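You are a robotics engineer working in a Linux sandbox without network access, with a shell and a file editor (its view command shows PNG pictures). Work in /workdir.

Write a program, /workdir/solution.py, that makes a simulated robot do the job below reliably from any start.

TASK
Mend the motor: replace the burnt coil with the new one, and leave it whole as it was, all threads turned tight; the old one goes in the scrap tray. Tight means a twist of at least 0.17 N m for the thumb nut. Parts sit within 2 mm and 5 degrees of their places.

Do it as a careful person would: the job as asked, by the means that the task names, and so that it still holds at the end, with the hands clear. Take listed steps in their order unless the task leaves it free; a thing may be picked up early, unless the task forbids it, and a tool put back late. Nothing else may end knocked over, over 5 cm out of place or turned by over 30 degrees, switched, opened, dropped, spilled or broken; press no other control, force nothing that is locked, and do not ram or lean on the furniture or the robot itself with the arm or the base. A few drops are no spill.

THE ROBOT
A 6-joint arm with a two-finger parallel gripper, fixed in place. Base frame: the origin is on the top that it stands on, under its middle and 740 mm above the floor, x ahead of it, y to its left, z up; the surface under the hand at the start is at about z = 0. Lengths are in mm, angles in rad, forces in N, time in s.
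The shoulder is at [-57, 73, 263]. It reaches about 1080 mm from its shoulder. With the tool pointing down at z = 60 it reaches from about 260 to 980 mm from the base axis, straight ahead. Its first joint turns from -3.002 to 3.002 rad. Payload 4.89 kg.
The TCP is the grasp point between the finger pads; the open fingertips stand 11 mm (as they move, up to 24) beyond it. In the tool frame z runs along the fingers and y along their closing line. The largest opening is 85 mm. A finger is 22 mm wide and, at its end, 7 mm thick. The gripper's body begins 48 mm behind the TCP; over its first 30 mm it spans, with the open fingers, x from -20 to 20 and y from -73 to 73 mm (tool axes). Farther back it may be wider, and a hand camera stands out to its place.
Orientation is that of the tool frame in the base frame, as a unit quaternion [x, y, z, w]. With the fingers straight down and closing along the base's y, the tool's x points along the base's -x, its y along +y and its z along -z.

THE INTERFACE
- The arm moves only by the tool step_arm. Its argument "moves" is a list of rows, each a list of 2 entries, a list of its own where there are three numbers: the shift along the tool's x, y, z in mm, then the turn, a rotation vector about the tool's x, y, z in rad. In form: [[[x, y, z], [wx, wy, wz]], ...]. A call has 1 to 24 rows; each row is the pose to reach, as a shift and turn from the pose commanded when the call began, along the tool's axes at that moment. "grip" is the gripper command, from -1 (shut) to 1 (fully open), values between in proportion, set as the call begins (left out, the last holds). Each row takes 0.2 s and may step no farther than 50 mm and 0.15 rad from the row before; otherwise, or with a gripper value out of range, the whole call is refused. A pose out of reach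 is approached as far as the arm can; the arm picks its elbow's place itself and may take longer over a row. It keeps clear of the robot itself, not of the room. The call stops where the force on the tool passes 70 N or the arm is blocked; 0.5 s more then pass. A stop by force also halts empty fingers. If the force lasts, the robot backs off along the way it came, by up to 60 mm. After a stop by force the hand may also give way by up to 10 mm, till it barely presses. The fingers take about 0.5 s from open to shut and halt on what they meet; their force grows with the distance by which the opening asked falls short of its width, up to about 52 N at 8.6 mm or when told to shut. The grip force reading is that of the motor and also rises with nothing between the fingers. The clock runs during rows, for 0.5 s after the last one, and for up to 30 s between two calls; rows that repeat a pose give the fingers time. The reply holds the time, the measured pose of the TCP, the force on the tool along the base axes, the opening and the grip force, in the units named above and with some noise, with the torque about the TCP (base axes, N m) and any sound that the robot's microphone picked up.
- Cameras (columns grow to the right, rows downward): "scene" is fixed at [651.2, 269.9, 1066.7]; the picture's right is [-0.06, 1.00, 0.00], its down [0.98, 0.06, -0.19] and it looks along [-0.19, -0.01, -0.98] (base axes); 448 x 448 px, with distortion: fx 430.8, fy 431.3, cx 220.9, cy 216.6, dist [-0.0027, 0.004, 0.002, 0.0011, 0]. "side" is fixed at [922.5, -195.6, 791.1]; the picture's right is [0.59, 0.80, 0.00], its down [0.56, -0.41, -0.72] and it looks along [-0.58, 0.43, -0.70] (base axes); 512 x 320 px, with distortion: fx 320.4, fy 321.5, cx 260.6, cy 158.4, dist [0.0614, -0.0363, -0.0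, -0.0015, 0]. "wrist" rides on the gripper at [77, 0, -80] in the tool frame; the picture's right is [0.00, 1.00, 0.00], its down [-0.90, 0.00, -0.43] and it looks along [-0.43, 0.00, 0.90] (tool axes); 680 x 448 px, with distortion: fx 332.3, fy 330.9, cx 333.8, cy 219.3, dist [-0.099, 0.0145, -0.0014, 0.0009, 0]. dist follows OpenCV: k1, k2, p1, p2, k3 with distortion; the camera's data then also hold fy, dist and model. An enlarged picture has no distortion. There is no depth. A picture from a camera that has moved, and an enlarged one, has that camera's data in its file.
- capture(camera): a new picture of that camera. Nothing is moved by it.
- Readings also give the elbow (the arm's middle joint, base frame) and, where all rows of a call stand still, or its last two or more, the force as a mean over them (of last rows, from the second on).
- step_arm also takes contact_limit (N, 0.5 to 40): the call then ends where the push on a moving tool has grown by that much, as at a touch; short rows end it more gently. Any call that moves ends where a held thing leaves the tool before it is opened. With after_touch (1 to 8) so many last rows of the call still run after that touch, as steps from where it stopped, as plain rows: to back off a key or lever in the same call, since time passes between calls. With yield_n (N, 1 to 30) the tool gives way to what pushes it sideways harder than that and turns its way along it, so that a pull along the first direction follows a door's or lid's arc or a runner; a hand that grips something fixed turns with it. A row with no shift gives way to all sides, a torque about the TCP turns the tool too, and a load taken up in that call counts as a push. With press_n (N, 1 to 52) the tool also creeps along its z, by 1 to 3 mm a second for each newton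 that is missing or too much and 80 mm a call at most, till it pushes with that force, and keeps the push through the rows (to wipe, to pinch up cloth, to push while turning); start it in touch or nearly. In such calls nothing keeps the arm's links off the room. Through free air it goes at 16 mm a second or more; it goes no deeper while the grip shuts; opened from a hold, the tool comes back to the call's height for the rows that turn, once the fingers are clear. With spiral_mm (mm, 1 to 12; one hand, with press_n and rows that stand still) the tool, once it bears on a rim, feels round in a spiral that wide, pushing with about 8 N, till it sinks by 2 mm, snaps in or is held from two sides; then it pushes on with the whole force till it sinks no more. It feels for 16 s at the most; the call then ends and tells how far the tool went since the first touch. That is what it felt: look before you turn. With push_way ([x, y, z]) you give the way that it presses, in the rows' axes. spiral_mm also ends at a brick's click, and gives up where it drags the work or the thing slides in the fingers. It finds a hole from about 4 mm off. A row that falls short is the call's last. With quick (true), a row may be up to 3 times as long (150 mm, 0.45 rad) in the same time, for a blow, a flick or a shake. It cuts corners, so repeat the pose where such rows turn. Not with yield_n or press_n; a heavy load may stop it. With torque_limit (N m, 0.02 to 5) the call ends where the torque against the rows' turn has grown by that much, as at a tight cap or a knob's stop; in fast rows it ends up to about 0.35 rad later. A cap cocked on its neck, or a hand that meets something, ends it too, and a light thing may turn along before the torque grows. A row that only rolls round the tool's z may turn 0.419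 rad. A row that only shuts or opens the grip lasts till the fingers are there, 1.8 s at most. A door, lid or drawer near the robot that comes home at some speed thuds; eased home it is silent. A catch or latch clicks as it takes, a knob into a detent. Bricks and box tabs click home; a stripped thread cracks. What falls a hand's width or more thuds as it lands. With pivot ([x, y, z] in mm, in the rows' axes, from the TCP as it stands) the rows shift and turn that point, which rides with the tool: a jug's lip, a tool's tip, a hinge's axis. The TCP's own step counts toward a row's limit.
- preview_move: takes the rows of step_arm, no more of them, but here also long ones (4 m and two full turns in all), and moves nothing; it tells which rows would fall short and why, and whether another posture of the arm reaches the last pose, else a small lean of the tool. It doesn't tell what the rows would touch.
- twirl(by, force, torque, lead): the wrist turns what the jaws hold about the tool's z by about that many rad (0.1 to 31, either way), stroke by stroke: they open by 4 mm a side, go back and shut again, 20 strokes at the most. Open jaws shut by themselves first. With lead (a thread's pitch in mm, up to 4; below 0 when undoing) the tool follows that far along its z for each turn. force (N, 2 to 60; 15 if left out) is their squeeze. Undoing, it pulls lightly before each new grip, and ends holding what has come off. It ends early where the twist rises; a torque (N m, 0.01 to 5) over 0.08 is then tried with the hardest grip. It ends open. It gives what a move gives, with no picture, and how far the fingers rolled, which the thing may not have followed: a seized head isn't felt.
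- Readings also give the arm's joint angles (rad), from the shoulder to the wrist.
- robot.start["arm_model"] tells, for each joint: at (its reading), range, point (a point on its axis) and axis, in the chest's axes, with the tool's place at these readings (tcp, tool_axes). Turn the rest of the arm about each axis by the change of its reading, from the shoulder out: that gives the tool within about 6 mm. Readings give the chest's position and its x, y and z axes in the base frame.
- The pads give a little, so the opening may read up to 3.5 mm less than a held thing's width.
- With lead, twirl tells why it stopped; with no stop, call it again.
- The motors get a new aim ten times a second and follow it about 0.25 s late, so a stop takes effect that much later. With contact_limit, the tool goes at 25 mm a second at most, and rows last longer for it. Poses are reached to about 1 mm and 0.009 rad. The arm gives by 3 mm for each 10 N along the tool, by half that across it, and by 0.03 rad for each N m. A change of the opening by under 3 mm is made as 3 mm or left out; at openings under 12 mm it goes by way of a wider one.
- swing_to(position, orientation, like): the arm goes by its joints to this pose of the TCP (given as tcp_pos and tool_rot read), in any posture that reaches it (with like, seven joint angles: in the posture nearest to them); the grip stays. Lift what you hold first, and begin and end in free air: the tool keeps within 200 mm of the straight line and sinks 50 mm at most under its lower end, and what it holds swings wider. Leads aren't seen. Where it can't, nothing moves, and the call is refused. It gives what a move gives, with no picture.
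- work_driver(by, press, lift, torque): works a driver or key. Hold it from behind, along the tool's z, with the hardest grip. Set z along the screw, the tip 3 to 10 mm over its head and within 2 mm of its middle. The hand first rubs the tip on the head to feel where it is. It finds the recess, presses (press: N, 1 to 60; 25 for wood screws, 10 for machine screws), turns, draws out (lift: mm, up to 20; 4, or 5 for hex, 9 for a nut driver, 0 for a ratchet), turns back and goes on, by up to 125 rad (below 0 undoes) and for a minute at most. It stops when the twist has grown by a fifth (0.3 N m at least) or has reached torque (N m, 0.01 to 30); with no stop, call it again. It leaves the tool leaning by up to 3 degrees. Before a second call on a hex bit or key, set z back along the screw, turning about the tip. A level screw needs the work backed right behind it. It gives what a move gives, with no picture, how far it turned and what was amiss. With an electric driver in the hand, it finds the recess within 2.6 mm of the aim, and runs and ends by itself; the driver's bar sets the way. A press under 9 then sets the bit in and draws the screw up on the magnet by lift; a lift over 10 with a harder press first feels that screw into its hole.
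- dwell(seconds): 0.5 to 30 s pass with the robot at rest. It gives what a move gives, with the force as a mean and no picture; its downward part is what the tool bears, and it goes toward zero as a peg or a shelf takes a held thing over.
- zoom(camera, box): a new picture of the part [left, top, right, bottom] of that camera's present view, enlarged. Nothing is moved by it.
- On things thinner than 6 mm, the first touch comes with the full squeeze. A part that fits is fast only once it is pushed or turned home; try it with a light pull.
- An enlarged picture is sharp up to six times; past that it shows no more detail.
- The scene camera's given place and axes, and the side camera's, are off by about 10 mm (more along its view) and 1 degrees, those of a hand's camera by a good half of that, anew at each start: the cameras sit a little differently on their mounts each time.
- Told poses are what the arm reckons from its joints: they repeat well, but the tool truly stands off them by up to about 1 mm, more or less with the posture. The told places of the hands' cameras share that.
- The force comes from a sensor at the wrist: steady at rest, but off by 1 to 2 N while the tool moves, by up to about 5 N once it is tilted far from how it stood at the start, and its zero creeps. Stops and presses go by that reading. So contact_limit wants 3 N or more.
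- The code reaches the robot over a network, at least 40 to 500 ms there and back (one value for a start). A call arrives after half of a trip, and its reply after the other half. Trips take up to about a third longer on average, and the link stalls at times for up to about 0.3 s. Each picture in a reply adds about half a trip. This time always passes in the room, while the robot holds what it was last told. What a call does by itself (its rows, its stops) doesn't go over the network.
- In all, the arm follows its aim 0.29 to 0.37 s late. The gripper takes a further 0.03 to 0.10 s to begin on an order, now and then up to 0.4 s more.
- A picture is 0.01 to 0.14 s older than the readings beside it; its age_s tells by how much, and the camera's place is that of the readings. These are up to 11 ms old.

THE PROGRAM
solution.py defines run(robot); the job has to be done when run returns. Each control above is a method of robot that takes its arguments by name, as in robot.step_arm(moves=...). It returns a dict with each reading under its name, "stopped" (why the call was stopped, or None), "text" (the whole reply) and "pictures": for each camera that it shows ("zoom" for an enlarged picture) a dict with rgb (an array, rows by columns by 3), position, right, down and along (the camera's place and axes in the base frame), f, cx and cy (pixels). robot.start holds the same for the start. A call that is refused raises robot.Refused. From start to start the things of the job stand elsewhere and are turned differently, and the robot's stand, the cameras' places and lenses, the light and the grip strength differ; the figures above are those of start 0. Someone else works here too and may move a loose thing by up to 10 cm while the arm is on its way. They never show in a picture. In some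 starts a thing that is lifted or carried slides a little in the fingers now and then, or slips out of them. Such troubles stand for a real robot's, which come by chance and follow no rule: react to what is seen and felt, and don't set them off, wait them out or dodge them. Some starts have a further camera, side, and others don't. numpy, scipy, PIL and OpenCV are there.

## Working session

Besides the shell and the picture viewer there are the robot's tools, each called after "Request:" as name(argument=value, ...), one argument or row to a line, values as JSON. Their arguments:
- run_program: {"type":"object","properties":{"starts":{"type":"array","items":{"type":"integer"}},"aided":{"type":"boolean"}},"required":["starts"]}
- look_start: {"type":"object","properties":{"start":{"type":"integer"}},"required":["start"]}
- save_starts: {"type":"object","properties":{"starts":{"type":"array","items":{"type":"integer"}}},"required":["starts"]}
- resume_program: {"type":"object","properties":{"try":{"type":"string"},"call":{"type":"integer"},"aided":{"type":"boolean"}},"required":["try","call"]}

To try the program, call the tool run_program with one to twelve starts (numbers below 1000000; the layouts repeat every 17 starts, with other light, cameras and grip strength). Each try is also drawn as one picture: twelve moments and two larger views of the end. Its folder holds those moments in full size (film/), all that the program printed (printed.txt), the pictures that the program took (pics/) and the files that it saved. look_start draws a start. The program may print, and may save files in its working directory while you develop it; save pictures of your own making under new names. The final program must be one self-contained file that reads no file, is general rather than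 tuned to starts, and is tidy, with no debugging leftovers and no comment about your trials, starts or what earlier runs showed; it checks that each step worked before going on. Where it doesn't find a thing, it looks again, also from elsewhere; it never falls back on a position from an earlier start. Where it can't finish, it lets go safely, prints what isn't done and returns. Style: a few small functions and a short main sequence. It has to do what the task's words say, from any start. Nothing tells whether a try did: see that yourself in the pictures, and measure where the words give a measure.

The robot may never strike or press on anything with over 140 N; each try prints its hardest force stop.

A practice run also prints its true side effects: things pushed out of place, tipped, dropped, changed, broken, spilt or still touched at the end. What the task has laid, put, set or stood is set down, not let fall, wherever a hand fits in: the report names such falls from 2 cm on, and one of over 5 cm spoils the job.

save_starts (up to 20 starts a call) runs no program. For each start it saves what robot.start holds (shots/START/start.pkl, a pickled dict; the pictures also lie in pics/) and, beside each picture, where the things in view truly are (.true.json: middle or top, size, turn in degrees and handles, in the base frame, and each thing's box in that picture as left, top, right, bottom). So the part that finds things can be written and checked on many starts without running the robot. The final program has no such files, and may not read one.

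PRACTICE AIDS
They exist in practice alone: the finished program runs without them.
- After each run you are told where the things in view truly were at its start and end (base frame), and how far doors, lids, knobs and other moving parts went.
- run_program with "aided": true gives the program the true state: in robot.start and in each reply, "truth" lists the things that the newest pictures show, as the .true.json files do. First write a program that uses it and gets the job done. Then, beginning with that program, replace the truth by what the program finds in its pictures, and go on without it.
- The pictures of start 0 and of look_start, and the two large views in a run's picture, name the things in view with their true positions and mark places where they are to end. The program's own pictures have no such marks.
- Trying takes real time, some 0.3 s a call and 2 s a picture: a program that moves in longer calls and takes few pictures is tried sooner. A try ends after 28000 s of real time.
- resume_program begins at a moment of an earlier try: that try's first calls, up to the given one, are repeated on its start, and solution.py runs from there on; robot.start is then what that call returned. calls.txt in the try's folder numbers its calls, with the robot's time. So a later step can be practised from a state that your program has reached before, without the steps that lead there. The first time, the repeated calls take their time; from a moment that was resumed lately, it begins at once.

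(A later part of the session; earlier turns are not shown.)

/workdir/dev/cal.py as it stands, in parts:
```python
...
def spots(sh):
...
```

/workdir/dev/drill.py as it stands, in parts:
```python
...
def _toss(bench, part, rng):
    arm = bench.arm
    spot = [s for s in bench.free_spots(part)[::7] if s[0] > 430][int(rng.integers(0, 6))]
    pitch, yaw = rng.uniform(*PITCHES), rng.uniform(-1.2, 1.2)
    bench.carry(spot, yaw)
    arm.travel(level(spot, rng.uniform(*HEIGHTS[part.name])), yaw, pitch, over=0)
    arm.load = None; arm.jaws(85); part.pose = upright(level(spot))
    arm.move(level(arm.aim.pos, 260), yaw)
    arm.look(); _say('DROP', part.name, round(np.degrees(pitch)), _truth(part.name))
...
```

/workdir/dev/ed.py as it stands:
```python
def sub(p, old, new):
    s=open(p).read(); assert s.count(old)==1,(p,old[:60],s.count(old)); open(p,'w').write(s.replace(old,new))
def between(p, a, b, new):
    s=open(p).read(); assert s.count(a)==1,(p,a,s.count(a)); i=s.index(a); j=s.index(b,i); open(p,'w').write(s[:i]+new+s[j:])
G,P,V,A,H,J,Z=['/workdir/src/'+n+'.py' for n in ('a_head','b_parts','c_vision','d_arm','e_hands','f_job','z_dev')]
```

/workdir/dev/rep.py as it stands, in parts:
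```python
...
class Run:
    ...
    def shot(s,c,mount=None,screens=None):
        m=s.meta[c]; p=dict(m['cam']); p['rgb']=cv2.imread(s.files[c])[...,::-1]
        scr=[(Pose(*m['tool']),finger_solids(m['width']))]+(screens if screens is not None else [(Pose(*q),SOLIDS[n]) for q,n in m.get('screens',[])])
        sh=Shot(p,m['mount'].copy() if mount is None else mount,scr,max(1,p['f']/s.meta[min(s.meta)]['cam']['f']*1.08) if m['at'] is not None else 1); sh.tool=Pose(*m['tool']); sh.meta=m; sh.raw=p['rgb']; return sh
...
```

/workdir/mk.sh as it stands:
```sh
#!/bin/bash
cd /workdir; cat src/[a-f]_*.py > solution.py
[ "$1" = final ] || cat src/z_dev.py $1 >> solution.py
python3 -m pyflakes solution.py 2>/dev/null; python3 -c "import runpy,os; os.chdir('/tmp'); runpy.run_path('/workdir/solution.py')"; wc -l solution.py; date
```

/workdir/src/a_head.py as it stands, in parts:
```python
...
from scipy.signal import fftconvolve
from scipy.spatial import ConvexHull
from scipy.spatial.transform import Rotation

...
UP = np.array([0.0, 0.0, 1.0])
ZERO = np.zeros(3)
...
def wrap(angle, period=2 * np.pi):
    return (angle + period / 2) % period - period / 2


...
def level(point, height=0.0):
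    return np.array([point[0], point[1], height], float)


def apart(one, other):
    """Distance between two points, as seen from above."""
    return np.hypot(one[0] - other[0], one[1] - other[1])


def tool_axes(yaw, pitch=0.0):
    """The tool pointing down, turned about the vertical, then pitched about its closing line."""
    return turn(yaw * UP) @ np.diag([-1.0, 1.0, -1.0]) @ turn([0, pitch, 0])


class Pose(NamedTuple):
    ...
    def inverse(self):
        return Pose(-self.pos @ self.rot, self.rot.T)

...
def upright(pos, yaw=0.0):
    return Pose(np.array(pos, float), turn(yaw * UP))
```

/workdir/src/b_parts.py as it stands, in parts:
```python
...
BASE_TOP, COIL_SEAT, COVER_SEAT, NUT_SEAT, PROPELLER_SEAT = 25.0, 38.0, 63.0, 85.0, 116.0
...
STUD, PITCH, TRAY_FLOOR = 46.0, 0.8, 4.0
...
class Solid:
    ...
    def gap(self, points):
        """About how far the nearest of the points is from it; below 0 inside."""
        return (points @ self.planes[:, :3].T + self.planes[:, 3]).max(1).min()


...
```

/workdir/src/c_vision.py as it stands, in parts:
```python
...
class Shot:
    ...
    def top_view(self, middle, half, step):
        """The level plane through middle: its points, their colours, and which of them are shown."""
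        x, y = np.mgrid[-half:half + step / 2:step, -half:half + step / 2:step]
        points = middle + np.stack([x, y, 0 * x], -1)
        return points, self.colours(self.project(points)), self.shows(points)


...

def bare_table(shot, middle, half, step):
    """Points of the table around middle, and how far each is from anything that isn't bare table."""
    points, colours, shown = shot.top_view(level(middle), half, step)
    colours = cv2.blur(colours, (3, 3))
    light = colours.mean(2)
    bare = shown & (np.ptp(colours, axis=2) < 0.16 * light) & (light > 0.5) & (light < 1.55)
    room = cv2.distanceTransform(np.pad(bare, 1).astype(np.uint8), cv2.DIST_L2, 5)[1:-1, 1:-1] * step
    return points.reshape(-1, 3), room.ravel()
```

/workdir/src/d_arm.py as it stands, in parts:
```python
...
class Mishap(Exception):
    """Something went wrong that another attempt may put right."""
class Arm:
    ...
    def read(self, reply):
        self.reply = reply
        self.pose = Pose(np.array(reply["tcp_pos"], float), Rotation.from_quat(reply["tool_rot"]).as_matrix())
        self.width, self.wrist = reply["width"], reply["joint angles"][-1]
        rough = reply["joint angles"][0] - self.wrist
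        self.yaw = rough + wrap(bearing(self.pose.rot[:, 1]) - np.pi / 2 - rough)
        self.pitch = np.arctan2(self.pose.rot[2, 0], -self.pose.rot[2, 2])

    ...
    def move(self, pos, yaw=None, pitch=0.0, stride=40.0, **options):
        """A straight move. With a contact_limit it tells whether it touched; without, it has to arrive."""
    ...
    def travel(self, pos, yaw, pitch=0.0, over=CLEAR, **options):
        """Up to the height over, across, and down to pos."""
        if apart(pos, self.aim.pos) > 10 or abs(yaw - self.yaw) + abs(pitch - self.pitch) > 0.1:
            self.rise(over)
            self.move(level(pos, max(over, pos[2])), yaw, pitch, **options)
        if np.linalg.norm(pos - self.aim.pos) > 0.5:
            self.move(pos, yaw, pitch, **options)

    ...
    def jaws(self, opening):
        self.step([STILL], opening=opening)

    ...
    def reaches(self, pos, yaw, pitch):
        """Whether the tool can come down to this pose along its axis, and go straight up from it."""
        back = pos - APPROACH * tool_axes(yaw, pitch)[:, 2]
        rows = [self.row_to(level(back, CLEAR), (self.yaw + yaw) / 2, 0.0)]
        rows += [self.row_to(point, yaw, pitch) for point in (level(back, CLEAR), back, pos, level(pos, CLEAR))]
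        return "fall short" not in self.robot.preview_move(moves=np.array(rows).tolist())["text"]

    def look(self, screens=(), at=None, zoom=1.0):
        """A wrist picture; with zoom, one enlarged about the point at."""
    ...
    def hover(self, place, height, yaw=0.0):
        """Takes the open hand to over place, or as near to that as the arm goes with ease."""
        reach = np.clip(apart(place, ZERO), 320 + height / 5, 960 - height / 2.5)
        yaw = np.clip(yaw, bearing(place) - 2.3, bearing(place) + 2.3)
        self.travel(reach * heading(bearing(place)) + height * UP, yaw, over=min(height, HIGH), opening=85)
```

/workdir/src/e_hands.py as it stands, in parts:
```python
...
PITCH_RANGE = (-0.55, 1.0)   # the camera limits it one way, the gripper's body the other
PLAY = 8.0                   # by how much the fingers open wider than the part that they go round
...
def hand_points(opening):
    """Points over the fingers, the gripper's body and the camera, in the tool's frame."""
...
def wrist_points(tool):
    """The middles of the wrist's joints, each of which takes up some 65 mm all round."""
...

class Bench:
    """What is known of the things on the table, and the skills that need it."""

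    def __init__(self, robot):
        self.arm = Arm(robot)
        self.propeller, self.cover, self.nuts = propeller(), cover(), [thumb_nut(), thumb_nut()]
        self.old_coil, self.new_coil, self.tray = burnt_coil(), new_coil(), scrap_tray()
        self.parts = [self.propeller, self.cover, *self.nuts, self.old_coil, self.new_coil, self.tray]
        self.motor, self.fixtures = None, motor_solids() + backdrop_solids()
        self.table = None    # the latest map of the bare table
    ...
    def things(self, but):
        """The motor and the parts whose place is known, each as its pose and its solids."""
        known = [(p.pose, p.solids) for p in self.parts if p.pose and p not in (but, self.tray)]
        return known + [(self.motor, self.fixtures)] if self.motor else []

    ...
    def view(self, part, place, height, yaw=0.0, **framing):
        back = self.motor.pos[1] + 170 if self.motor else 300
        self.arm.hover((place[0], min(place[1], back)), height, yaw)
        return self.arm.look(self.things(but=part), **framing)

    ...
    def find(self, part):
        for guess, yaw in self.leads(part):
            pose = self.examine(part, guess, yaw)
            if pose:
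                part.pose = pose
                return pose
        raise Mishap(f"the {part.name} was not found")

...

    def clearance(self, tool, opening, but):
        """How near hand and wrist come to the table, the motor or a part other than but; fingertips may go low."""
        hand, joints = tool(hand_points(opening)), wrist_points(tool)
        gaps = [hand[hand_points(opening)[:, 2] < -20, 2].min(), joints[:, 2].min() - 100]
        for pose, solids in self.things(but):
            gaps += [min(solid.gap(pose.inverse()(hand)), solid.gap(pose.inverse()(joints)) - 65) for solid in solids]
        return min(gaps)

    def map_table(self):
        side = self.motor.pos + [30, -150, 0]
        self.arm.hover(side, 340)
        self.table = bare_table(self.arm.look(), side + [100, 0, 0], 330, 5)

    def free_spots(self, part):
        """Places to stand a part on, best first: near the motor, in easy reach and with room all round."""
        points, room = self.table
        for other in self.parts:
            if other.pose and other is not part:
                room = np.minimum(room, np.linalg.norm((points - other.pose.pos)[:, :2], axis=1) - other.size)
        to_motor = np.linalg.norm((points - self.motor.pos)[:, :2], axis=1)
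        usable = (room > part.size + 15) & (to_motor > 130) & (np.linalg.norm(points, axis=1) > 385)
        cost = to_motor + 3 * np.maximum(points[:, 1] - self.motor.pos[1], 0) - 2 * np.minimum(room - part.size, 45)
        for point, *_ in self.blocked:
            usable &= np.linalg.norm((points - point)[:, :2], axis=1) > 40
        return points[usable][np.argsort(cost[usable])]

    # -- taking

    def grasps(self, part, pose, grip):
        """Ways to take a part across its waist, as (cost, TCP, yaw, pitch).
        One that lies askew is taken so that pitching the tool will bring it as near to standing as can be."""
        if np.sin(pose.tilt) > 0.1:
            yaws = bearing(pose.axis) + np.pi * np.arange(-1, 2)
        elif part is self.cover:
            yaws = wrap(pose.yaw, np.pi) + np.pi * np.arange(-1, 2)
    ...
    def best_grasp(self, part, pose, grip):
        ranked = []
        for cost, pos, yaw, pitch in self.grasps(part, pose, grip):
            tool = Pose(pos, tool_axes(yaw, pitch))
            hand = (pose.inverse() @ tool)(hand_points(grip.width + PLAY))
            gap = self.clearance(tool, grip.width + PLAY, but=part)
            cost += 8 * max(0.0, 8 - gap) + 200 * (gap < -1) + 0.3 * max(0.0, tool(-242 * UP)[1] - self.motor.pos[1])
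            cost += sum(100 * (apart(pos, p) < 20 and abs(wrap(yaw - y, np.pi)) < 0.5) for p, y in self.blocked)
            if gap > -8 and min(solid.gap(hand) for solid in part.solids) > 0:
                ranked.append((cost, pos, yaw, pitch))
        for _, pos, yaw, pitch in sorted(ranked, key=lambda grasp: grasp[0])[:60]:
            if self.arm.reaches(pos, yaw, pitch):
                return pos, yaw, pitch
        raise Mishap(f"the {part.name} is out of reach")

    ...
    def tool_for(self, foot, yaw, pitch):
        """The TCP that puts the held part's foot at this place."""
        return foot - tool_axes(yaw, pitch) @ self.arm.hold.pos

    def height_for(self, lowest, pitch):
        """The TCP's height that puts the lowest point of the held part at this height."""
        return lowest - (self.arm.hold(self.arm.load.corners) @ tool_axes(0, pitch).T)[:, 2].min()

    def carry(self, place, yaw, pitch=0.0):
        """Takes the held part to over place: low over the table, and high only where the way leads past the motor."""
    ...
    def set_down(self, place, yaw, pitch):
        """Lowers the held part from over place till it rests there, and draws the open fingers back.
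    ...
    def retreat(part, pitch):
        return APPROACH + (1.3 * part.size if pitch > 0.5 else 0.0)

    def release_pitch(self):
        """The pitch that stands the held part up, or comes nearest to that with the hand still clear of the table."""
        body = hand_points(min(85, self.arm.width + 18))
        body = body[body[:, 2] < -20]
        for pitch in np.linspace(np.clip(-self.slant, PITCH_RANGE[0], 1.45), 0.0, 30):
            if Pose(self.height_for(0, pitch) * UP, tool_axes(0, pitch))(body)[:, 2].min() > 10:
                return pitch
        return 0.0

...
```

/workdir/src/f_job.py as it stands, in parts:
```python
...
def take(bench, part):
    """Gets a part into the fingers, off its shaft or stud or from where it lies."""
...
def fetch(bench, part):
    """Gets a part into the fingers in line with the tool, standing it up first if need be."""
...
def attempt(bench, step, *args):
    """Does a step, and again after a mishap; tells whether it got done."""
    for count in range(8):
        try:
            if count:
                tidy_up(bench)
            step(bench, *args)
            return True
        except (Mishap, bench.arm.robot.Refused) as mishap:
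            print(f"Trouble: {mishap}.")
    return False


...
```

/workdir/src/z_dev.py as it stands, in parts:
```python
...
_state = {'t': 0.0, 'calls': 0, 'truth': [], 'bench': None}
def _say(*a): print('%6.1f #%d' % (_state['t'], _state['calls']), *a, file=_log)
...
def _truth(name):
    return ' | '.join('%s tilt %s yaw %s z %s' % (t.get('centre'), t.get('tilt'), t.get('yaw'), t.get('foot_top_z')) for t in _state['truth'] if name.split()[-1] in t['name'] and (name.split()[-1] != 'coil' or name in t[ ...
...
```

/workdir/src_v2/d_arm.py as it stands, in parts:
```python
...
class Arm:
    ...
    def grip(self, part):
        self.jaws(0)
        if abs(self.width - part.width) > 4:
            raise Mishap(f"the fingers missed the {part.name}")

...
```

```bash
cd /workdir && cp -r src src_before_fix3 && python3 - <<'E'
exec(open('dev/ed.py').read())
sub(G,"from scipy.spatial import ConvexHull\n","from scipy.spatial import ConvexHull, cKDTree\n")
s=open(V).read(); i=s.index("def bare_table(")
open(V,'w').write(s[:i]+'''class TableMap:
    """Where a picture shows bare table."""

    def __init__(self, shot, middle):
        points, colours, shown = shot.top_view(level(middle), 330, 5)
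        colours = cv2.blur(colours, (3, 3))
        light = colours.mean(2)
        bare = shown & (np.ptp(colours, axis=2) < 0.16 * light) & (light > 0.5) & (light < 1.55)
        bare[[0, -1]] = bare[:, [0, -1]] = False
        self.bare, self.clutter = points[bare], cKDTree(points[~bare][:, :2])

    def room(self, points):
        """How far each point is from anything that isn't bare table."""
        return self.clutter.query(points[:, :2])[0]


''')
sub(H,'''        back = self.motor.pos[1] + 170 if self.motor else 300
        self.arm.hover((place[0], min(place[1], back)), height, yaw)
''','''        """A picture from over place, or from as near to it as keeps the arm off the walls."""
        rear, left = self.motor.pos[:2] + (-130, 170) if self.motor else (0, 300)
        self.arm.hover((max(place[0], rear), min(place[1], left)), height, yaw)
''')
between(H,'    def clearance(self','    # -- taking','''    def clearance(self, tool, opening, but):
        """How near hand and wrist come to the table, the motor or a part other than but."""
        hand, joints = tool(hand_points(opening)), wrist_points(tool)
        gaps = [table_gap(tool, opening)]
        for pose, solids in self.things(but):
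            gaps += [min(solid.gap(pose.inverse()(hand)), solid.gap(pose.inverse()(joints)) - 65) for solid in solids]
        return min(gaps)

    def over_clutter(self, tool, opening):
        """Whether the back of the hand hangs low over anything but bare table."""
        hand = tool(hand_points(opening))
        low = hand[(hand[:, 2] < 55) & (np.linalg.norm((hand - tool.pos)[:, :2], axis=1) > 40)]
        return bool((self.table.room(low) < 10).any())

    def map_table(self):
        side = self.motor.pos + [30, -150, 0]
        self.arm.hover(side, 340)
        self.table = TableMap(self.arm.look(), side + [100, 0, 0])

    def free_spots(self, part):
        """Places to stand a part on, best first: near the motor, in easy reach and with room all round."""
        points = self.table.bare
        room = self.table.room(points)
        for other in self.parts:
            if other.pose and other is not part:
                room = np.minimum(room, apart(points.T, other.pose.pos) - other.size)
        to_motor = apart(points.T, self.motor.pos)
        usable = (room > part.size + 15) & (to_motor > 130) & (apart(points.T, ZERO) > 385)
        cost = to_motor + 3 * np.maximum(points[:, 1] - self.motor.pos[1], 0) - 2 * np.minimum(room - part.size, 45)
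        for point, _ in self.blocked:
            usable &= apart(points.T, point) > 40
        return points[usable][np.argsort(cost[usable])]

''')
sub(H,"low = hand[(hand[:, 2] < 55) & (np.linalg.norm((hand - tool.pos)[:, :2], axis=1) > 40)]","low = hand[(hand[:, 2] < 55) & (apart(hand.T, tool.pos) > 40)]")
sub(H,'''class Bench:
''','''def table_gap(tool, opening):
    """How near hand and wrist come to the table; the fingertips may go low."""
    hand = hand_points(opening)
    return min(tool(hand[hand[:, 2] < -20])[:, 2].min(), wrist_points(tool)[:, 2].min() - 100)


class Bench:
''')
sub(H,'''            cost += sum(100 * (apart(pos, p)''','''            cost += 30 * self.over_clutter(tool, grip.width + PLAY)
            cost += sum(100 * (apart(pos, p)''')
s=open(H).read(); i=s.index("    def release_pitch(")
open(H,'w').write(s[:i]+'''    def has_room(self, spot, yaw, pitch):
        """Whether the hand can set the held part down at this spot and draw back from it."""
        part, opening = self.arm.load, min(85, self.arm.width + 18)
        tool = Pose(level(self.tool_for(spot, yaw, pitch), self.height_for(0, pitch)), tool_axes(yaw, pitch))
        if table_gap(tool, opening) < 9 or self.over_clutter(tool, opening):
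            return False
        ends = (tool, tool @ upright(-self.retreat(part, pitch) * UP))
        return all(self.clearance(end, opening, part) > 9 for end in ends) and self.arm.reaches(tool.pos, yaw, pitch)

    def park(self):
        """Sets the held part down on a free spot, as upright as the tool can turn it."""
        part, upmost = self.arm.load, np.clip(-self.slant, PITCH_RANGE[0], 1.45)
        pitches = np.linspace(upmost, 0.0, int(abs(upmost) / 0.05) + 1)
        for pitch, spot, yaw in product(pitches, self.free_spots(part)[::7][:80], (0.0, -0.8, 0.8, -1.57, 1.57)):
            if self.has_room(spot, yaw, pitch):
                self.carry(spot, yaw, pitch)
                return self.set_down(spot, yaw, pitch)
        raise Mishap(f"there is no free spot for the {part.name}")


''')
sub('/workdir/dev/drill.py',"spot = [s for s in bench.free_spots(part)[::7] if s[0] > 430][int(rng.integers(0, 6))]","spots = [s for s in bench.free_spots(part)[::7] if s[0] > 430] or list(bench.free_spots(part)); spot = spots[int(rng.integers(0, min(6, len(spots))))]")
E
./mk.sh dev/drill.py; grep -n "RESULT\|DROP\|no free" runs/036_start48/log.txt | tail -12 | cut -c1-150; sed -n 140,160p runs/036_start48/calls.txt | cut -c1-160
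```

```text
1312 solution.py
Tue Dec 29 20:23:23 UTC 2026
126: 229.4 #123 DROP thumb nut 56 [559.0, 177.0, 8.0] tilt 0 yaw -69.0 z [0.0, 16.0] | [396.0, 200.0, 93.0] tilt 0 yaw 0.0 z [85.0, 101.0]
139: 246.4 #135 RESULT ok thumb nut 17
145: 256.1 #141 DROP thumb nut 77 [590.0, 196.0, 8.0] tilt 180 yaw -99.0 z [0.0, 16.0] | [396.0, 200.0, 93.0] tilt 0 yaw 0.0 z [85.0, 101.0]
158: 273.5 #153 PRINT Trouble: there is no free spot for the thumb nut.
159: 273.5 #153 PRINT Trouble: there is no free spot for the thumb nut.
160: 273.5 #153 PRINT Trouble: there is no free spot for the thumb nut.
161: 273.5 #153 PRINT Trouble: there is no free spot for the thumb nut.
162: 273.5 #153 PRINT Trouble: there is no free spot for the thumb nut.
163: 273.5 #153 PRINT Trouble: there is no free spot for the thumb nut.
164: 273.5 #153 PRINT Trouble: there is no free spot for the thumb nut.
165: 273.5 #153 PRINT Trouble: there is no free spot for the thumb nut.
166: 273.5 #153 RESULT FAILED thumb nut
140 256.1 s step_arm
141 256.2 s capture
142 257.4 s step_arm
143 258.9 s step_arm
144 258.9 s zoom
145 260.9 s step_arm
146 261.0 s zoom
147 262.9 s preview_move
148 265.0 s step_arm
149 266.5 s step_arm
150 266.6 s capture
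151 270.8 s step_arm
152 271.9 s step_arm
153 273.5 s step_arm
154 279.7 s capture
```

```bash
cd /workdir && cat dev/t3.py dev/rep.py dev/peek.py; grep -n "calib" runs/036_start{48,50,51,54}/log.txt | cut -c1-220; grep -n "DROP" runs/036_start{50,51,54}/log.txt | cut -c1-140
```

```text
exec(open('/workdir/dev/rep.py').read())
import multiprocessing as mp, os, types
def bench_for(R,m):
    b=Bench.__new__(Bench)
    b.propeller,b.cover,b.nuts=propeller(),cover(),[thumb_nut(),thumb_nut()]; b.old_coil,b.new_coil,b.tray=burnt_coil(),new_coil(),scrap_tray()
    b.parts=[b.propeller,b.cover,*b.nuts,b.old_coil,b.new_coil,b.tray]; b.motor=[Pose(*q) for q,n in m['screens'] if n=='motor'][0]
    for p,z in((b.cover,63),(b.old_coil,38),(b.new_coil,38),(b.propeller,116)): p.home=upright(level(b.motor.pos,z))
    b.nuts[0].home=b.motor@upright((-46,0,85))
    for t in m['truth']:
        if t['name']=='scrap tray': b.tray.pose=true_pose(t)
    return b
def job(name):
    R=Run(name); out=[]; seen={}; rng=np.random.default_rng(0)
    for a,c in pairs(R):
        m=R.meta[c]; b=bench_for(R,m); zoom=m['cam']['f']/R.meta[min(R.meta)]['cam']['f']
        P={'new coil':b.new_coil,'burnt coil':b.old_coil,'motor cover':b.cover,'thumb nut':b.nuts[0],'fan propeller':b.propeller,'scrap tray':b.tray}
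        for t in m['truth']:
            if t['name'] in P and apart(t['centre'],m['at'])<25 and abs(130/(P[t['name']].size+30)/zoom-1.05)<0.15:
                part=P[t['name']]
                if 'coil' in part.name and any(n==part.name for q,n in m['screens']): continue
                key=(t['name'],tuple(t['centre'])); seen[key]=seen.get(key,0)+1
                if seen[key]>2: continue
                shots=[R.shot(a),R.shot(c)]; tp=true_pose(t)
                guess=tp.nudged(np.r_[rng.normal(0,3,2),0,0,0,rng.normal(0,.03)]) if tp else upright(level(t['centre']))
                t0=time.time(); r=b.identify(part,guess,shots); dt=time.time()-t0
                sc=r and fit(part,r,shots,RAISED,(2,2))[1]
                out.append('%s %d %-10s true %s t%d y%d -> %s  %.1fs'%(name,c,t['name'][-10:],t['centre'],t['tilt'],t['yaw'],r and 'd %s tilt %.0f yaw %.0f sc %.2f'%((r.pos-tp.pos if tp else part.middle(r)-t['centre']).round(1),np.degrees(r.tilt),np.degrees(r.yaw),sc),dt))
    return out
if __name__=='__main__':
    with mp.Pool(2) as p:
        for o in p.map(job,sys.argv[1:]): print('\n'.join(o))
import sys,time,glob,pickle; sys.path.insert(0,'/workdir/dev')
exec(''.join(open(f).read() for f in sorted(glob.glob('/workdir/src/[a-f]_*.py'))))
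np.set_printoptions(suppress=True, precision=2, linewidth=200)
def grid(ims,out,cols):
    H=max(i.shape[0] for i in ims); W=max(i.shape[1] for i in ims)
    ims=[cv2.cvtColor(i,cv2.COLOR_GRAY2RGB) if i.ndim==2 else i for i in ims]
    ims=[np.pad(i,((0,H-i.shape[0]),(0,W-i.shape[1]),(0,0))) for i in ims]
    while len(ims)%cols: ims.append(ims[0]*0)
    cv2.imwrite(out,np.vstack([np.hstack(ims[i:i+cols]) for i in range(0,len(ims),cols)])[...,::-1])
SOLIDS={p.name:p.solids for p in (propeller(),thumb_nut(),cover(),new_coil(),burnt_coil(),scrap_tray())}; SOLIDS['motor']=motor_solids()+backdrop_solids()
class Run:
    def __init__(s,name):
        s.dir=glob.glob('/workdir/runs/'+name+('' if name.endswith('/') else '*'))[0] if not name.startswith('/') else name
        s.meta={m['call']:m for m in pickle.load(open(s.dir+'/shots.pkl','rb'))}
        s.files=dict(zip(sorted(s.meta),sorted([f for f in glob.glob(s.dir+'/pics/*_wrist.png')+glob.glob(s.dir+'/pics/*_zoom.png') if '/000_' not in f],key=lambda f:int(f.split('/')[-1].split('_')[0]))))
    def shot(s,c,mount=None,screens=None):
        m=s.meta[c]; p=dict(m['cam']); p['rgb']=cv2.imread(s.files[c])[...,::-1]
        scr=[(Pose(*m['tool']),finger_solids(m['width']))]+(screens if screens is not None else [(Pose(*q),SOLIDS[n]) for q,n in m.get('screens',[])])
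        sh=Shot(p,m['mount'].copy() if mount is None else mount,scr,max(1,p['f']/s.meta[min(s.meta)]['cam']['f']*1.08) if m['at'] is not None else 1); sh.tool=Pose(*m['tool']); sh.meta=m; sh.raw=p['rgb']; return sh
def draw(sh,part,pose,img=None,sc=2):
    img=cv2.resize(sh.raw,None,fx=sc,fy=sc,interpolation=cv2.INTER_CUBIC) if img is None else img
    for s in part.solids:
        P,N=outline(s,part,pose,sh)
        for u in sh.project(pose(P)): cv2.circle(img,tuple(((u+0.5)*sc-0.5).round().astype(int).tolist()),1,(255,0,255) if s.tint else (0,255,0),-1)
    return img
def crop(sh,part,pose,size=400,half=None):
    u=sh.project(pose(part.corners)); c=(u.min(0)+u.max(0))/2; h=half or max(np.ptp(u,axis=0))*0.65+4; sc=size/(2*h)
    A=np.array([[sc,0,size/2-c[0]*sc],[0,sc,size/2-c[1]*sc]]); img=cv2.warpAffine(sh.raw,A,(size,size),flags=cv2.INTER_CUBIC)
    for s in part.solids:
        P,N=outline(s,part,pose,sh)
        for v in sh.project(pose(P)): cv2.circle(img,tuple((A@np.r_[v,1]).round().astype(int).tolist()),1,(255,0,255) if s.tint else (0,255,0),-1)
    return img
def show(pose): return '%s tilt %.1f yaw %.1f'%(pose.pos.round(2),np.degrees(pose.tilt),np.degrees(pose.yaw))

MAKE={'new coil':new_coil,'burnt coil':burnt_coil,'motor cover':cover,'thumb nut':thumb_nut,'fan propeller':propeller,'scrap tray':scrap_tray}
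def true_pose(t):
    part=MAKE[t['name']](); y=np.radians(t['yaw'])
    if t['tilt']>5: return None
    c=np.array(t['centre'],float)
    if t['name']=='fan propeller':
        return upright(level(c-turn(y*UP)@np.array([-1.0,14,0]),t['foot_top_z'][0]),y-np.radians(30))
    return upright(level(c,t['foot_top_z'][0]),y)
def pairs(R):
    cs=sorted(R.meta); k=0
    while k<len(cs)-1:
        a,b=R.meta[cs[k]],R.meta[cs[k+1]]
        if a['at'] is not None and b['at'] is not None and np.allclose(a['at'],b['at']):
            yield cs[k],cs[k+1]; k+=2
        else: k+=1


def run(robot):
    tcp = np.array(robot.start['tcp_pos'])
    for cam in ('side', 'scene'):
        try: p = robot.capture(camera=cam)['pictures'][cam]
        except robot.Refused: continue
        s = camera_pose(p).inverse()(tcp); u = s[:2] / s[2] * p['f'] + [p['cx'], p['cy']]
        size = np.array(p['rgb'].shape[1::-1]); c = np.clip(u - size / 6, 0, size - size / 3)
        robot.zoom(camera=cam, box=np.r_[c, c + size / 3].astype(int).tolist())
    robot.capture(camera='wrist')
runs/036_start48/log.txt:9:  12.6 #7   calib [349.9  200.11 116.  ] tilt 0.0 yaw -30.5 0.99 [-3.27  3.38  1.07] [-0.4  -0.39 -0.12]
runs/036_start48/log.txt:30:  53.6 #30   calib [349.74 200.25  63.  ] tilt 0.0 yaw -0.1 0.84 [-3.68  3.46 -0.16] [-0.44 -0.23 -0.53]
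runs/036_start50/log.txt:9:  12.5 #7   calib [500.48 200.46 116.  ] tilt 0.0 yaw -29.6 0.99 [-1.37 -4.25  8.36] [-0.11 -0.07 -0.01]
runs/036_start50/log.txt:30:  52.0 #30   calib [500.33 200.36  63.  ] tilt 0.0 yaw -0.1 0.89 [-1.1  -2.98  7.45] [ 0.17 -0.26  0.4 ]
runs/036_start51/log.txt:9:  13.6 #7   calib [300.03 199.82 116.  ] tilt 0.0 yaw -30.2 0.99 [ 5.54 -7.31 -1.7 ] [-0.45  0.09 -0.07]
runs/036_start51/log.txt:30:  56.9 #30   calib [300.09 199.97  63.  ] tilt 0.0 yaw -0.3 0.91 [ 4.83 -7.57 -2.78] [-0.62  0.27 -0.01]
runs/036_start54/log.txt:9:  12.7 #7   calib [350.03 200.55 116.  ] tilt 0.0 yaw -30.2 0.99 [  8.04  -2.53 -10.48] [-0.19 -0.05 -0.18]
runs/036_start54/log.txt:30:  53.4 #30   calib [349.78 200.56  63.  ] tilt 0.0 yaw 0.1 0.82 [  8.07  -1.26 -11.74] [ 0.01 -0.04 -0.46]
runs/036_start50/log.txt:157: 300.2 #157 DROP cover 69 [710.0, 179.0, 23.0] tilt 9 yaw -43.0 z [-5.0, 50.0]
runs/036_start50/log.txt:177: 335.0 #176 DROP cover 70 [667.0, 264.0, 33.0] tilt 151 yaw -70.0 z [-9.0, 76.0]
runs/036_start51/log.txt:98: 195.9 #98 DROP thumb nut 50 
runs/036_start51/log.txt:125: 239.0 #122 DROP thumb nut 35 [503.0, -1.0, 12.0] tilt 90 yaw -52.0 z [-5.0, 28.0] | [346.0, 200.0, 93.0] tilt 
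runs/036_start51/log.txt:172: 321.5 #168 DROP thumb nut 71 [529.0, 82.0, 8.0] tilt 0 yaw -42.0 z [0.0, 16.0] | [346.0, 200.0, 93.0] tilt 0 y
runs/036_start51/log.txt:191: 350.1 #186 DROP thumb nut 47 [477.0, 58.0, 8.0] tilt 180 yaw -46.0 z [0.0, 16.0] | [346.0, 200.0, 93.0] tilt 0
runs/036_start54/log.txt:95: 184.2 #96 DROP thumb nut 81 [527.0, 12.0, 8.0] tilt 0 yaw 74.0 z [0.0, 16.0] | [396.0, 200.0, 93.0] tilt 0 yaw 
runs/036_start54/log.txt:125: 234.4 #122 DROP thumb nut 82 [449.0, 251.0, 12.0] tilt 90 yaw -66.0 z [-5.0, 28.0] | [396.0, 200.0, 93.0] tilt
runs/036_start54/log.txt:171: 311.1 #167 DROP thumb nut 63 [506.0, -7.0, 12.0] tilt 90 yaw -72.0 z [-5.0, 28.0] | [396.0, 200.0, 93.0] tilt 
runs/036_start54/log.txt:218: 387.1 #212 DROP thumb nut 40 [457.0, 129.0, 12.0] tilt 90 yaw -140.0 z [-5.0, 28.0] | [396.0, 200.0, 93.0] til
runs/036_start54/log.txt:272: 478.6 #266 DROP thumb nut 63 [500.0, 204.0, 12.0] tilt 90 yaw 67.0 z [-5.0, 28.0] | [396.0, 200.0, 93.0] tilt 
runs/036_start54/log.txt:327: 568.8 #319 DROP thumb nut 73 [538.0, 61.0, 8.0] tilt 180 yaw 130.0 z [0.0, 16.0] | [396.0, 200.0, 93.0] tilt 0
```

```bash
cd /workdir && cat > dev/mkres.py <<'E'
# usage: mkres.py RUN CALL PARTEXPR X Y  -> dev/res.py: fetch that part from that moment
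import sys,pickle,numpy as np
run,call,expr,x,y=sys.argv[1:6]
ms=[m for m in pickle.load(open('/workdir/runs/%s/shots.pkl'%run,'rb')) if m['call']<=int(call)]
m=[m for m in ms if any(n=='motor' for q,n in m['screens'])][-1]
known=[(n,q[0].tolist(),q[1].tolist()) for q,n in m['screens']]
open('/workdir/dev/res.py','w').write('''

def _restore(bench):
    bench.arm.mount[:] = %r
    nuts = list(bench.nuts)[::-1]
    for name, pos, rot in %r:
        pose = Pose(np.array(pos), np.array(rot))
        if name == 'motor': bench.motor = pose
        else: (nuts.pop(0) if name == 'thumb nut' else [p for p in bench.parts if p.name == name][0]).pose = pose
    for part, seat in {bench.cover: COVER_SEAT * UP, bench.old_coil: COIL_SEAT * UP, bench.new_coil: COIL_SEAT * UP, bench.propeller: PROPELLER_SEAT * UP,
                       bench.nuts[0]: (-STUD, 0, NUT_SEAT), bench.nuts[1]: (STUD, 0, NUT_SEAT)}.items(): part.home = bench.motor @ upright(seat)
    bench.%s.pose = upright((%s, %s, 0))
    bench.map_table()
def _again(bench, part):
    fetch(bench, part); _say('RESULT ok'); bench.park(); bench.find(part)
def plan(bench): return [('restore', _restore), ('again', _again, bench.%s)]
''' % (m['mount'].tolist(), known, expr, x, y, expr))
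E
python3 dev/mkres.py 036_start48 141 'nuts[0]' 590 196 && ./mk.sh dev/res.py
```

```text
1297 solution.py
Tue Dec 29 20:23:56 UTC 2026
```

Request:
resume_program(
  try="036_start48",
  call=141,
  aided=true,
)

```text
start 48: the program ran to its end; ended at 371 s after 71 calls; force stops 1, the hardest at 70 N; side effects: none; picture: runs/038_start48/film.png
truly, at the start (base frame, mm): new coil middle [513.0, 111.0, 20.0], turned -18.0 degrees; motor cover middle [350.0, 200.0, 81.0], turned 0.0 degrees; thumb nut middle [304.0, 200.0, 93.0], turned 0.0 degrees; thumb nut middle [396.0, 200.0, 93.0], turned 0.0 degrees; fan propeller middle [349.0, 214.0, 134.0], turned 0.0 degrees; burnt coil middle [350.0, 200.0, 58.0], turned 0.0 degrees; motor scrap top [722.0, 211.0, 4.0], turned 4.0 degrees; rotor stand middle [540.0, 310.0, 8.0], turned 0.0 degrees; scrap tray middle [722.0, 211.0, 13.0], turned 4.0 degrees; fan motor leaflet middle [489.0, 549.0, 133.0], turned -1.0 degrees
truly, at the end (base frame, mm): motor rotor middle [350.0, 200.0, 86.0], turned 0.0 degrees; new coil middle [513.0, 111.0, 20.0], turned -18.0 degrees; motor cover middle [350.0, 200.0, 81.0], turned 0.0 degrees; thumb nut middle [490.0, 200.0, 8.0], turned -23.0 degrees; thumb nut middle [396.0, 200.0, 93.0], turned 0.0 degrees; fan propeller middle [383.0, 29.0, 18.0], turned 2.0 degrees; burnt coil middle [350.0, 200.0, 58.0], turned 0.0 degrees; motor scrap top [722.0, 211.0, 4.0], turned 4.0 degrees; rotor stand middle [540.0, 310.0, 8.0], turned 0.0 degrees; scrap tray middle [722.0, 211.0, 13.0], turned 4.0 degrees; washer rest middle [710.0, -40.0, 7.0], turned -9.0 degrees
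The motor is mended.
```

```bash
cd /workdir && cut -c1-200 runs/038_start48/log.txt
```

```text
   0.0 #0 STEP _restore
 257.3 #1    step 2 {} [584.3, 195.3, 285.5] j6 0.143 F [-0.2, 0.2, -0.2] Tz 0.0 w 85.2  
 259.7 #2    step 8 {'grip': 1.0} [385.2, 49.9, 338.9] j6 -0.274 F [0.4, 0.4, 0.0] Tz -0.01 w 85.2  
 259.7 #3 STEP _again thumb nut
 262.4 #4    step 9 {'grip': 1.0} [590.0, 285.9, 285.0] j6 0.265 F [-0.1, -0.3, 0.3] Tz 0.0 w 85.2  
 264.2 #6    step 5 {'grip': 1.0} [590.5, 125.6, 284.9] j6 -0.021 F [-0.5, 0.5, -0.2] Tz 0.01 w 85.2  
 264.2 #7   sight thumb nut [5, 7] [589.56 196.51  16.54] tilt 180.0 yaw -0.9 0.82
 264.2 #7  examine thumb nut [589.66 196.54  16.1 ] tilt 180.0 yaw -2.0 mid [589.66 196.54   8.05] TRUE [590.0, 196.0, 8.0] tilt 180 yaw -99.0 z [0.0, 16.0] | [396.0, 200.0, 93.0] tilt 0 yaw 0.0 z [85
 264.2 #8  grasp thumb nut [589.66 186.19  27.5 ] [ 90.   -31.51]
 269.9 #9    step 14 {'grip': -0.25} [590.2, 163.4, 185.5] j6 -1.796 F [-2.1, 0.1, -0.2] Tz -0.06 w 32.0  
 271.4 #10    step 4 {'grip': -0.25} [590.5, 163.5, 65.7] j6 -1.792 F [-1.8, 0.0, 0.0] Tz -0.02 w 32.0  
 275.8 #12    step 17 {'contact_limit': 5} [589.4, 186.4, 27.5] j6 -1.74 F [-1.8, -0.1, 0.2] Tz -0.04 w 32.0  
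 276.9 #13    step 1 {'grip': -1.0} [589.4, 186.4, 27.5] j6 -1.742 F [-1.8, -0.2, 0.4] Tz -0.02 w 24.4  
 278.4 #14    step 4 {} [589.1, 186.4, 39.6] j6 -1.74 F [-1.6, -0.3, -1.1] Tz -0.04 w 24.4  
 280.4 #16    step 3 {} [589.0, 186.3, 85.6] j6 -1.742 F [-1.8, 0.2, -0.8] Tz -0.05 w 24.4  
 282.4 #17    step 6 {} [589.3, 186.8, 85.7] j6 -1.477 F [-0.2, 0.0, -0.4] Tz 0.01 w 24.4  
 285.9 #18    step 14 {} [548.0, 30.3, 85.0] j6 -0.218 F [-0.1, 0.1, -0.3] Tz 0.03 w 24.4  
 288.8 #19    step 11 {} [547.7, 30.4, 85.5] j6 -0.058 F [-0.9, 0.8, -1.4] Tz 0.06 w 24.4  
 289.9 #20    step 2 {} [547.6, 30.4, 74.1] j6 -0.058 F [-0.8, 0.6, -0.9] Tz 0.02 w 24.4  
 292.6 #21    step 10 {'contact_limit': 6} [547.6, 30.3, 29.7] j6 -0.058 F [-1.0, 1.0, -0.8] Tz 0.06 w 24.4  
 295.1 #22    step 16 {'contact_limit': 4} [547.8, 30.5, 19.4] j6 -0.056 F [-1.1, 0.7, 0.0] Tz 0.0 w 24.4 stopped in row 10: the force on the tool changed by as much as was ask 
 296.2 #23    step 1 {'grip': -0.0} [547.8, 30.5, 19.4] j6 -0.056 F [-0.9, 0.5, -0.7] Tz 0.0 w 42.0  
 298.6 #24    step 8 {} [604.5, 30.6, 42.0] j6 -0.044 F [-1.4, 0.8, -1.6] Tz 0.05 w 42.0  
 298.6 #24  set [534.74  30.25   0.  ] [ 0.   68.24]
 300.9 #25    step 8 {} [604.5, 30.7, 285.2] j6 -0.044 F [-0.4, 0.7, -1.1] Tz 0.03 w 42.0  
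 303.8 #26    step 11 {'grip': 1.0} [526.0, 121.4, 285.3] j6 -0.028 F [0.0, -0.2, 0.3] Tz 0.0 w 85.2  
 305.9 #28    step 6 {'grip': 1.0} [526.3, -38.9, 285.0] j6 -0.374 F [-0.3, 0.6, 0.2] Tz 0.01 w 85.2  
 305.9 #29   sight thumb nut [27, 29] [532.9   33.31  10.98] tilt 90.0 yaw -91.2 0.85
 305.9 #29  examine thumb nut [532.65  33.5   12.3 ] tilt 90.0 yaw -90.5 mid [524.6   33.56  12.3 ] TRUE [525.0, 33.0, 12.0] tilt 90 yaw 89.0 z [-5.0, 28.0] | [396.0, 200.0, 93.0] tilt 0 yaw 0.0 z [85
 305.9 #30  grasp thumb nut [516.9   33.63  31.39] [ -0.47 -15.37]
 309.1 #31    step 5 {'grip': -0.25} [505.0, 33.8, 184.9] j6 -0.253 F [-0.3, 0.0, 0.4] Tz 0.05 w 32.0  
 310.6 #32    step 4 {'grip': -0.25} [504.4, 33.8, 74.5] j6 -0.255 F [-0.2, -0.2, 1.0] Tz 0.06 w 32.0  
 314.8 #34    step 16 {'contact_limit': 5} [516.5, 34.5, 31.9] j6 -0.244 F [-0.7, 0.6, 0.6] Tz 0.02 w 32.0  
 315.9 #35    step 1 {'grip': -1.0} [516.3, 33.4, 31.8] j6 -0.246 F [-0.7, 0.5, 0.8] Tz 0.01 w 23.2  
 317.4 #36    step 4 {} [516.3, 34.1, 43.4] j6 -0.244 F [-0.6, 0.2, -0.5] Tz 0.02 w 23.2  
 319.2 #38    step 3 {} [516.4, 33.9, 83.6] j6 -0.244 F [-0.6, -0.1, 0.0] Tz 0.04 w 23.2  
 320.7 #39    step 4 {} [515.9, 34.1, 84.0] j6 -0.216 F [-0.1, 0.3, -0.3] Tz 0.01 w 23.2  
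 321.8 #40    step 2 {} [551.6, 30.1, 83.4] j6 -0.209 F [-1.0, 0.2, 0.4] Tz 0.01 w 23.2  
 324.6 #41    step 10 {} [551.7, 30.4, 83.7] j6 -0.061 F [-0.8, 0.8, -1.1] Tz 0.06 w 23.2  
 325.7 #42    step 2 {} [552.0, 30.2, 73.9] j6 -0.063 F [-0.9, 0.4, -0.8] Tz 0.0 w 23.2  
 328.4 #43    step 10 {'contact_limit': 6} [551.9, 30.3, 29.5] j6 -0.063 F [-1.0, 0.7, -0.8] Tz 0.02 w 23.2  
 330.8 #44    step 16 {'contact_limit': 4} [551.8, 30.3, 20.5] j6 -0.063 F [-0.6, 0.7, 0.1] Tz 0.04 w 23.2 stopped in row 9: the force on the tool changed by as much as was aske 
 331.9 #45    step 1 {'grip': -0.03} [551.8, 30.3, 20.4] j6 -0.063 F [-0.7, 0.9, -0.4] Tz 0.06 w 42.0  
 334.2 #46    step 8 {} [607.0, 30.4, 45.7] j6 -0.051 F [-0.8, 0.5, -0.9] Tz 0.03 w 42.0  
 334.2 #46  set [534.74  30.25   0.  ] [ 0.   66.19]
 336.3 #47    step 7 {} [608.2, 31.1, 285.3] j6 -0.051 F [-0.7, 0.5, -1.1] Tz -0.01 w 42.0  
 339.0 #48    step 10 {'grip': 1.0} [533.7, 120.8, 285.2] j6 -0.026 F [-0.1, -0.2, 0.2] Tz 0.03 w 84.8  
 341.1 #50    step 6 {'grip': 1.0} [534.2, -39.5, 285.0] j6 -0.367 F [0.0, 0.5, 0.2] Tz 0.0 w 84.8  
 341.1 #51   sight thumb nut [49, 51] [535.27  30.55  -0.63] tilt 0.0 yaw 2.2 0.91
 341.1 #51  examine thumb nut [535.13  30.53   0.1 ] tilt 0.0 yaw 2.1 mid [535.13  30.53   8.15] TRUE [535.0, 30.0, 8.0] tilt 0 yaw 23.0 z [0.0, 16.0] | [396.0, 200.0, 93.0] tilt 0 yaw 0.0 z [85.0, 10
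 341.1 #52  grasp thumb nut [535.13  30.53  30.4 ] [ 0. -0.]
 344.9 #53    step 5 {'grip': -0.25} [535.6, 30.8, 185.6] j6 -0.218 F [-0.4, 0.2, 0.6] Tz 0.03 w 32.4  
 346.4 #54    step 4 {'grip': -0.25} [534.6, 30.8, 75.2] j6 -0.218 F [-0.5, 0.3, 0.4] Tz 0.02 w 32.4  
 350.5 #56    step 16 {'contact_limit': 5} [534.9, 30.7, 30.3] j6 -0.218 F [-0.4, 0.1, 0.5] Tz 0.01 w 32.4  
 351.6 #57    step 1 {'grip': -1.0} [534.9, 30.8, 30.3] j6 -0.227 F [-0.4, 0.2, 1.0] Tz 0.01 w 23.2  
 353.1 #58    step 4 {} [534.7, 30.7, 42.0] j6 -0.227 F [-0.4, -0.2, -0.4] Tz 0.01 w 23.2  
 353.1 #58 RESULT ok
 354.4 #60    step 2 {} [534.4, 30.9, 80.3] j6 -0.227 F [-0.5, 0.1, -0.1] Tz 0.01 w 23.2  
 356.6 #61    step 8 {} [489.4, 200.4, 79.7] j6 0.951 F [-0.3, -0.3, 0.1] Tz 0.0 w 23.2  
 359.2 #62    step 9 {'contact_limit': 6} [489.4, 200.0, 39.9] j6 0.951 F [-0.5, -0.3, 0.5] Tz 0.0 w 23.2  
 361.7 #63    step 16 {'contact_limit': 4} [489.6, 200.1, 30.2] j6 0.951 F [-0.3, 0.1, 0.7] Tz 0.02 w 23.2 stopped in row 10: the force on the tool changed by as much as was ask 
 362.8 #64    step 1 {'grip': -0.03} [489.6, 200.1, 30.1] j6 0.951 F [-0.5, 0.0, 0.3] Tz 0.03 w 40.8  
 364.7 #65    step 6 {} [489.7, 200.1, 74.9] j6 0.949 F [-0.3, 0.6, -0.2] Tz 0.0 w 40.8  
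 364.7 #65  set [489.74 200.25   0.  ] [-45.84   0.  ]
 366.8 #66    step 7 {} [490.7, 199.7, 285.2] j6 0.948 F [-0.5, 0.0, -0.1] Tz 0.0 w 40.8  
 369.1 #67    step 8 {'grip': 1.0} [490.3, 290.2, 285.1] j6 0.326 F [-0.4, -0.3, 0.3] Tz 0.01 w 85.2  
 370.9 #69    step 5 {'grip': 1.0} [489.7, 130.3, 284.7] j6 -0.01 F [-0.2, 0.7, 0.2] Tz 0.02 w 85.2  
 370.9 #70  examine thumb nut [489.86 200.4    0.11] tilt 0.1 yaw -54.3 mid [489.84 200.4    8.16] TRUE [490.0, 200.0, 8.0] tilt 0 yaw -23.0 z [0.0, 16.0] | [396.0, 200.0, 93.0] tilt 0 yaw 0.0 z [85.0
 370.9 #70 PRINT The motor is mended.
 370.9 #71 END propeller [383.0, 29.0, 18.0] tilt 0 yaw 2.0 z [0.0, 36.0]
 370.9 #71 END nut [490.0, 200.0, 8.0] tilt 0 yaw -23.0 z [0.0, 16.0] | [396.0, 200.0, 93.0] tilt 0 yaw 0.0 z [85.0, 101.0]
 370.9 #71 END cover [350.0, 200.0, 81.0] tilt 0 yaw 0.0 z [63.0, 98.0]
 370.9 #71 END new coil [513.0, 111.0, 20.0] tilt 0 yaw -18.0 z [0.0, 40.0]
 370.9 #71 END rotor [350.0, 200.0, 86.0] tilt 0 yaw 0.0 z [37.0, 135.0] | [540.0, 310.0, 8.0] tilt 0 yaw 0.0 z [0.0, 16.0]
```

```bash
cd /workdir && cat > dev/flip.py <<'E'


# dev only: turn a part over and fetch it again
_state['limit'] = 2600
def _over(bench, part, rng):
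    arm = bench.arm
    grasps = Bench.grasps
    def only(self, part, pose, grip):
        for yaw in ([wrap(pose.yaw, np.pi)] if part is bench.cover else np.arange(-6, 7) * np.pi / 12):
            for pitch in (-0.5, -0.4, -0.3):
                pos = pose(grip.waist * UP) - grip.depth * tool_axes(yaw, pitch)[:, 2]
                yield 50 * pitch + abs(yaw), pos, yaw, pitch
    Bench.grasps = only
    try: take(bench, part)
    finally: Bench.grasps = grasps
    spots = [s for s in bench.free_spots(part)[::7] if s[0] > 430] or list(bench.free_spots(part)); spot = spots[int(rng.integers(0, min(6, len(spots))))]
    yaw = rng.uniform(-0.8, 0.8)
    bench.carry(spot, yaw)
    arm.travel(level(spot, 185), yaw, 1.9, over=185)
    arm.load = None; arm.jaws(85); part.pose = upright(level(spot))
    arm.move(level(arm.aim.pos, 280), yaw)
    arm.look(); _say('DROP', part.name, _truth(part.name))
def _drill(bench, part):
    rng = np.random.default_rng(int(bench.arm.robot.start['pictures']['wrist']['rgb'].sum()) % 100000)
    bench.map_table()
    for k in range(4):
        if not attempt(bench, _over, part, rng): return
        t0 = _state['t']
        if not attempt(bench, fetch, part): _say('RESULT FAILED', part.name); return
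        _say('RESULT ok', part.name, round(_state['t'] - t0))
        bench.park()
        if _state['t'] > 1200: break
_plan = plan
def plan(bench):
    kind = KINDS[int(bench.arm.robot.start['pictures']['wrist']['rgb'].sum()) % len(KINDS)]
    n, part = {'p': (3, bench.propeller), 'k': (3, bench.new_coil), 'n': (4, bench.nuts[0]), 'c': (6, bench.cover)}[kind]
    return _plan(bench)[:n] + [('x', _drill, part)]
KINDS = 'pc'
E
sed -i 's/for count in range(8):/for count in range(TRIES):/' src/f_job.py && sed -i 's/^STAGES = \(.*\)$/STAGES = \1\nTRIES = 8                          # how often a step is attempted/' src/f_job.py && echo "TRIES = 3" >> dev/flip.py && ./mk.sh dev/flip.py
```

```text
1321 solution.py
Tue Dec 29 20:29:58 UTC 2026
```

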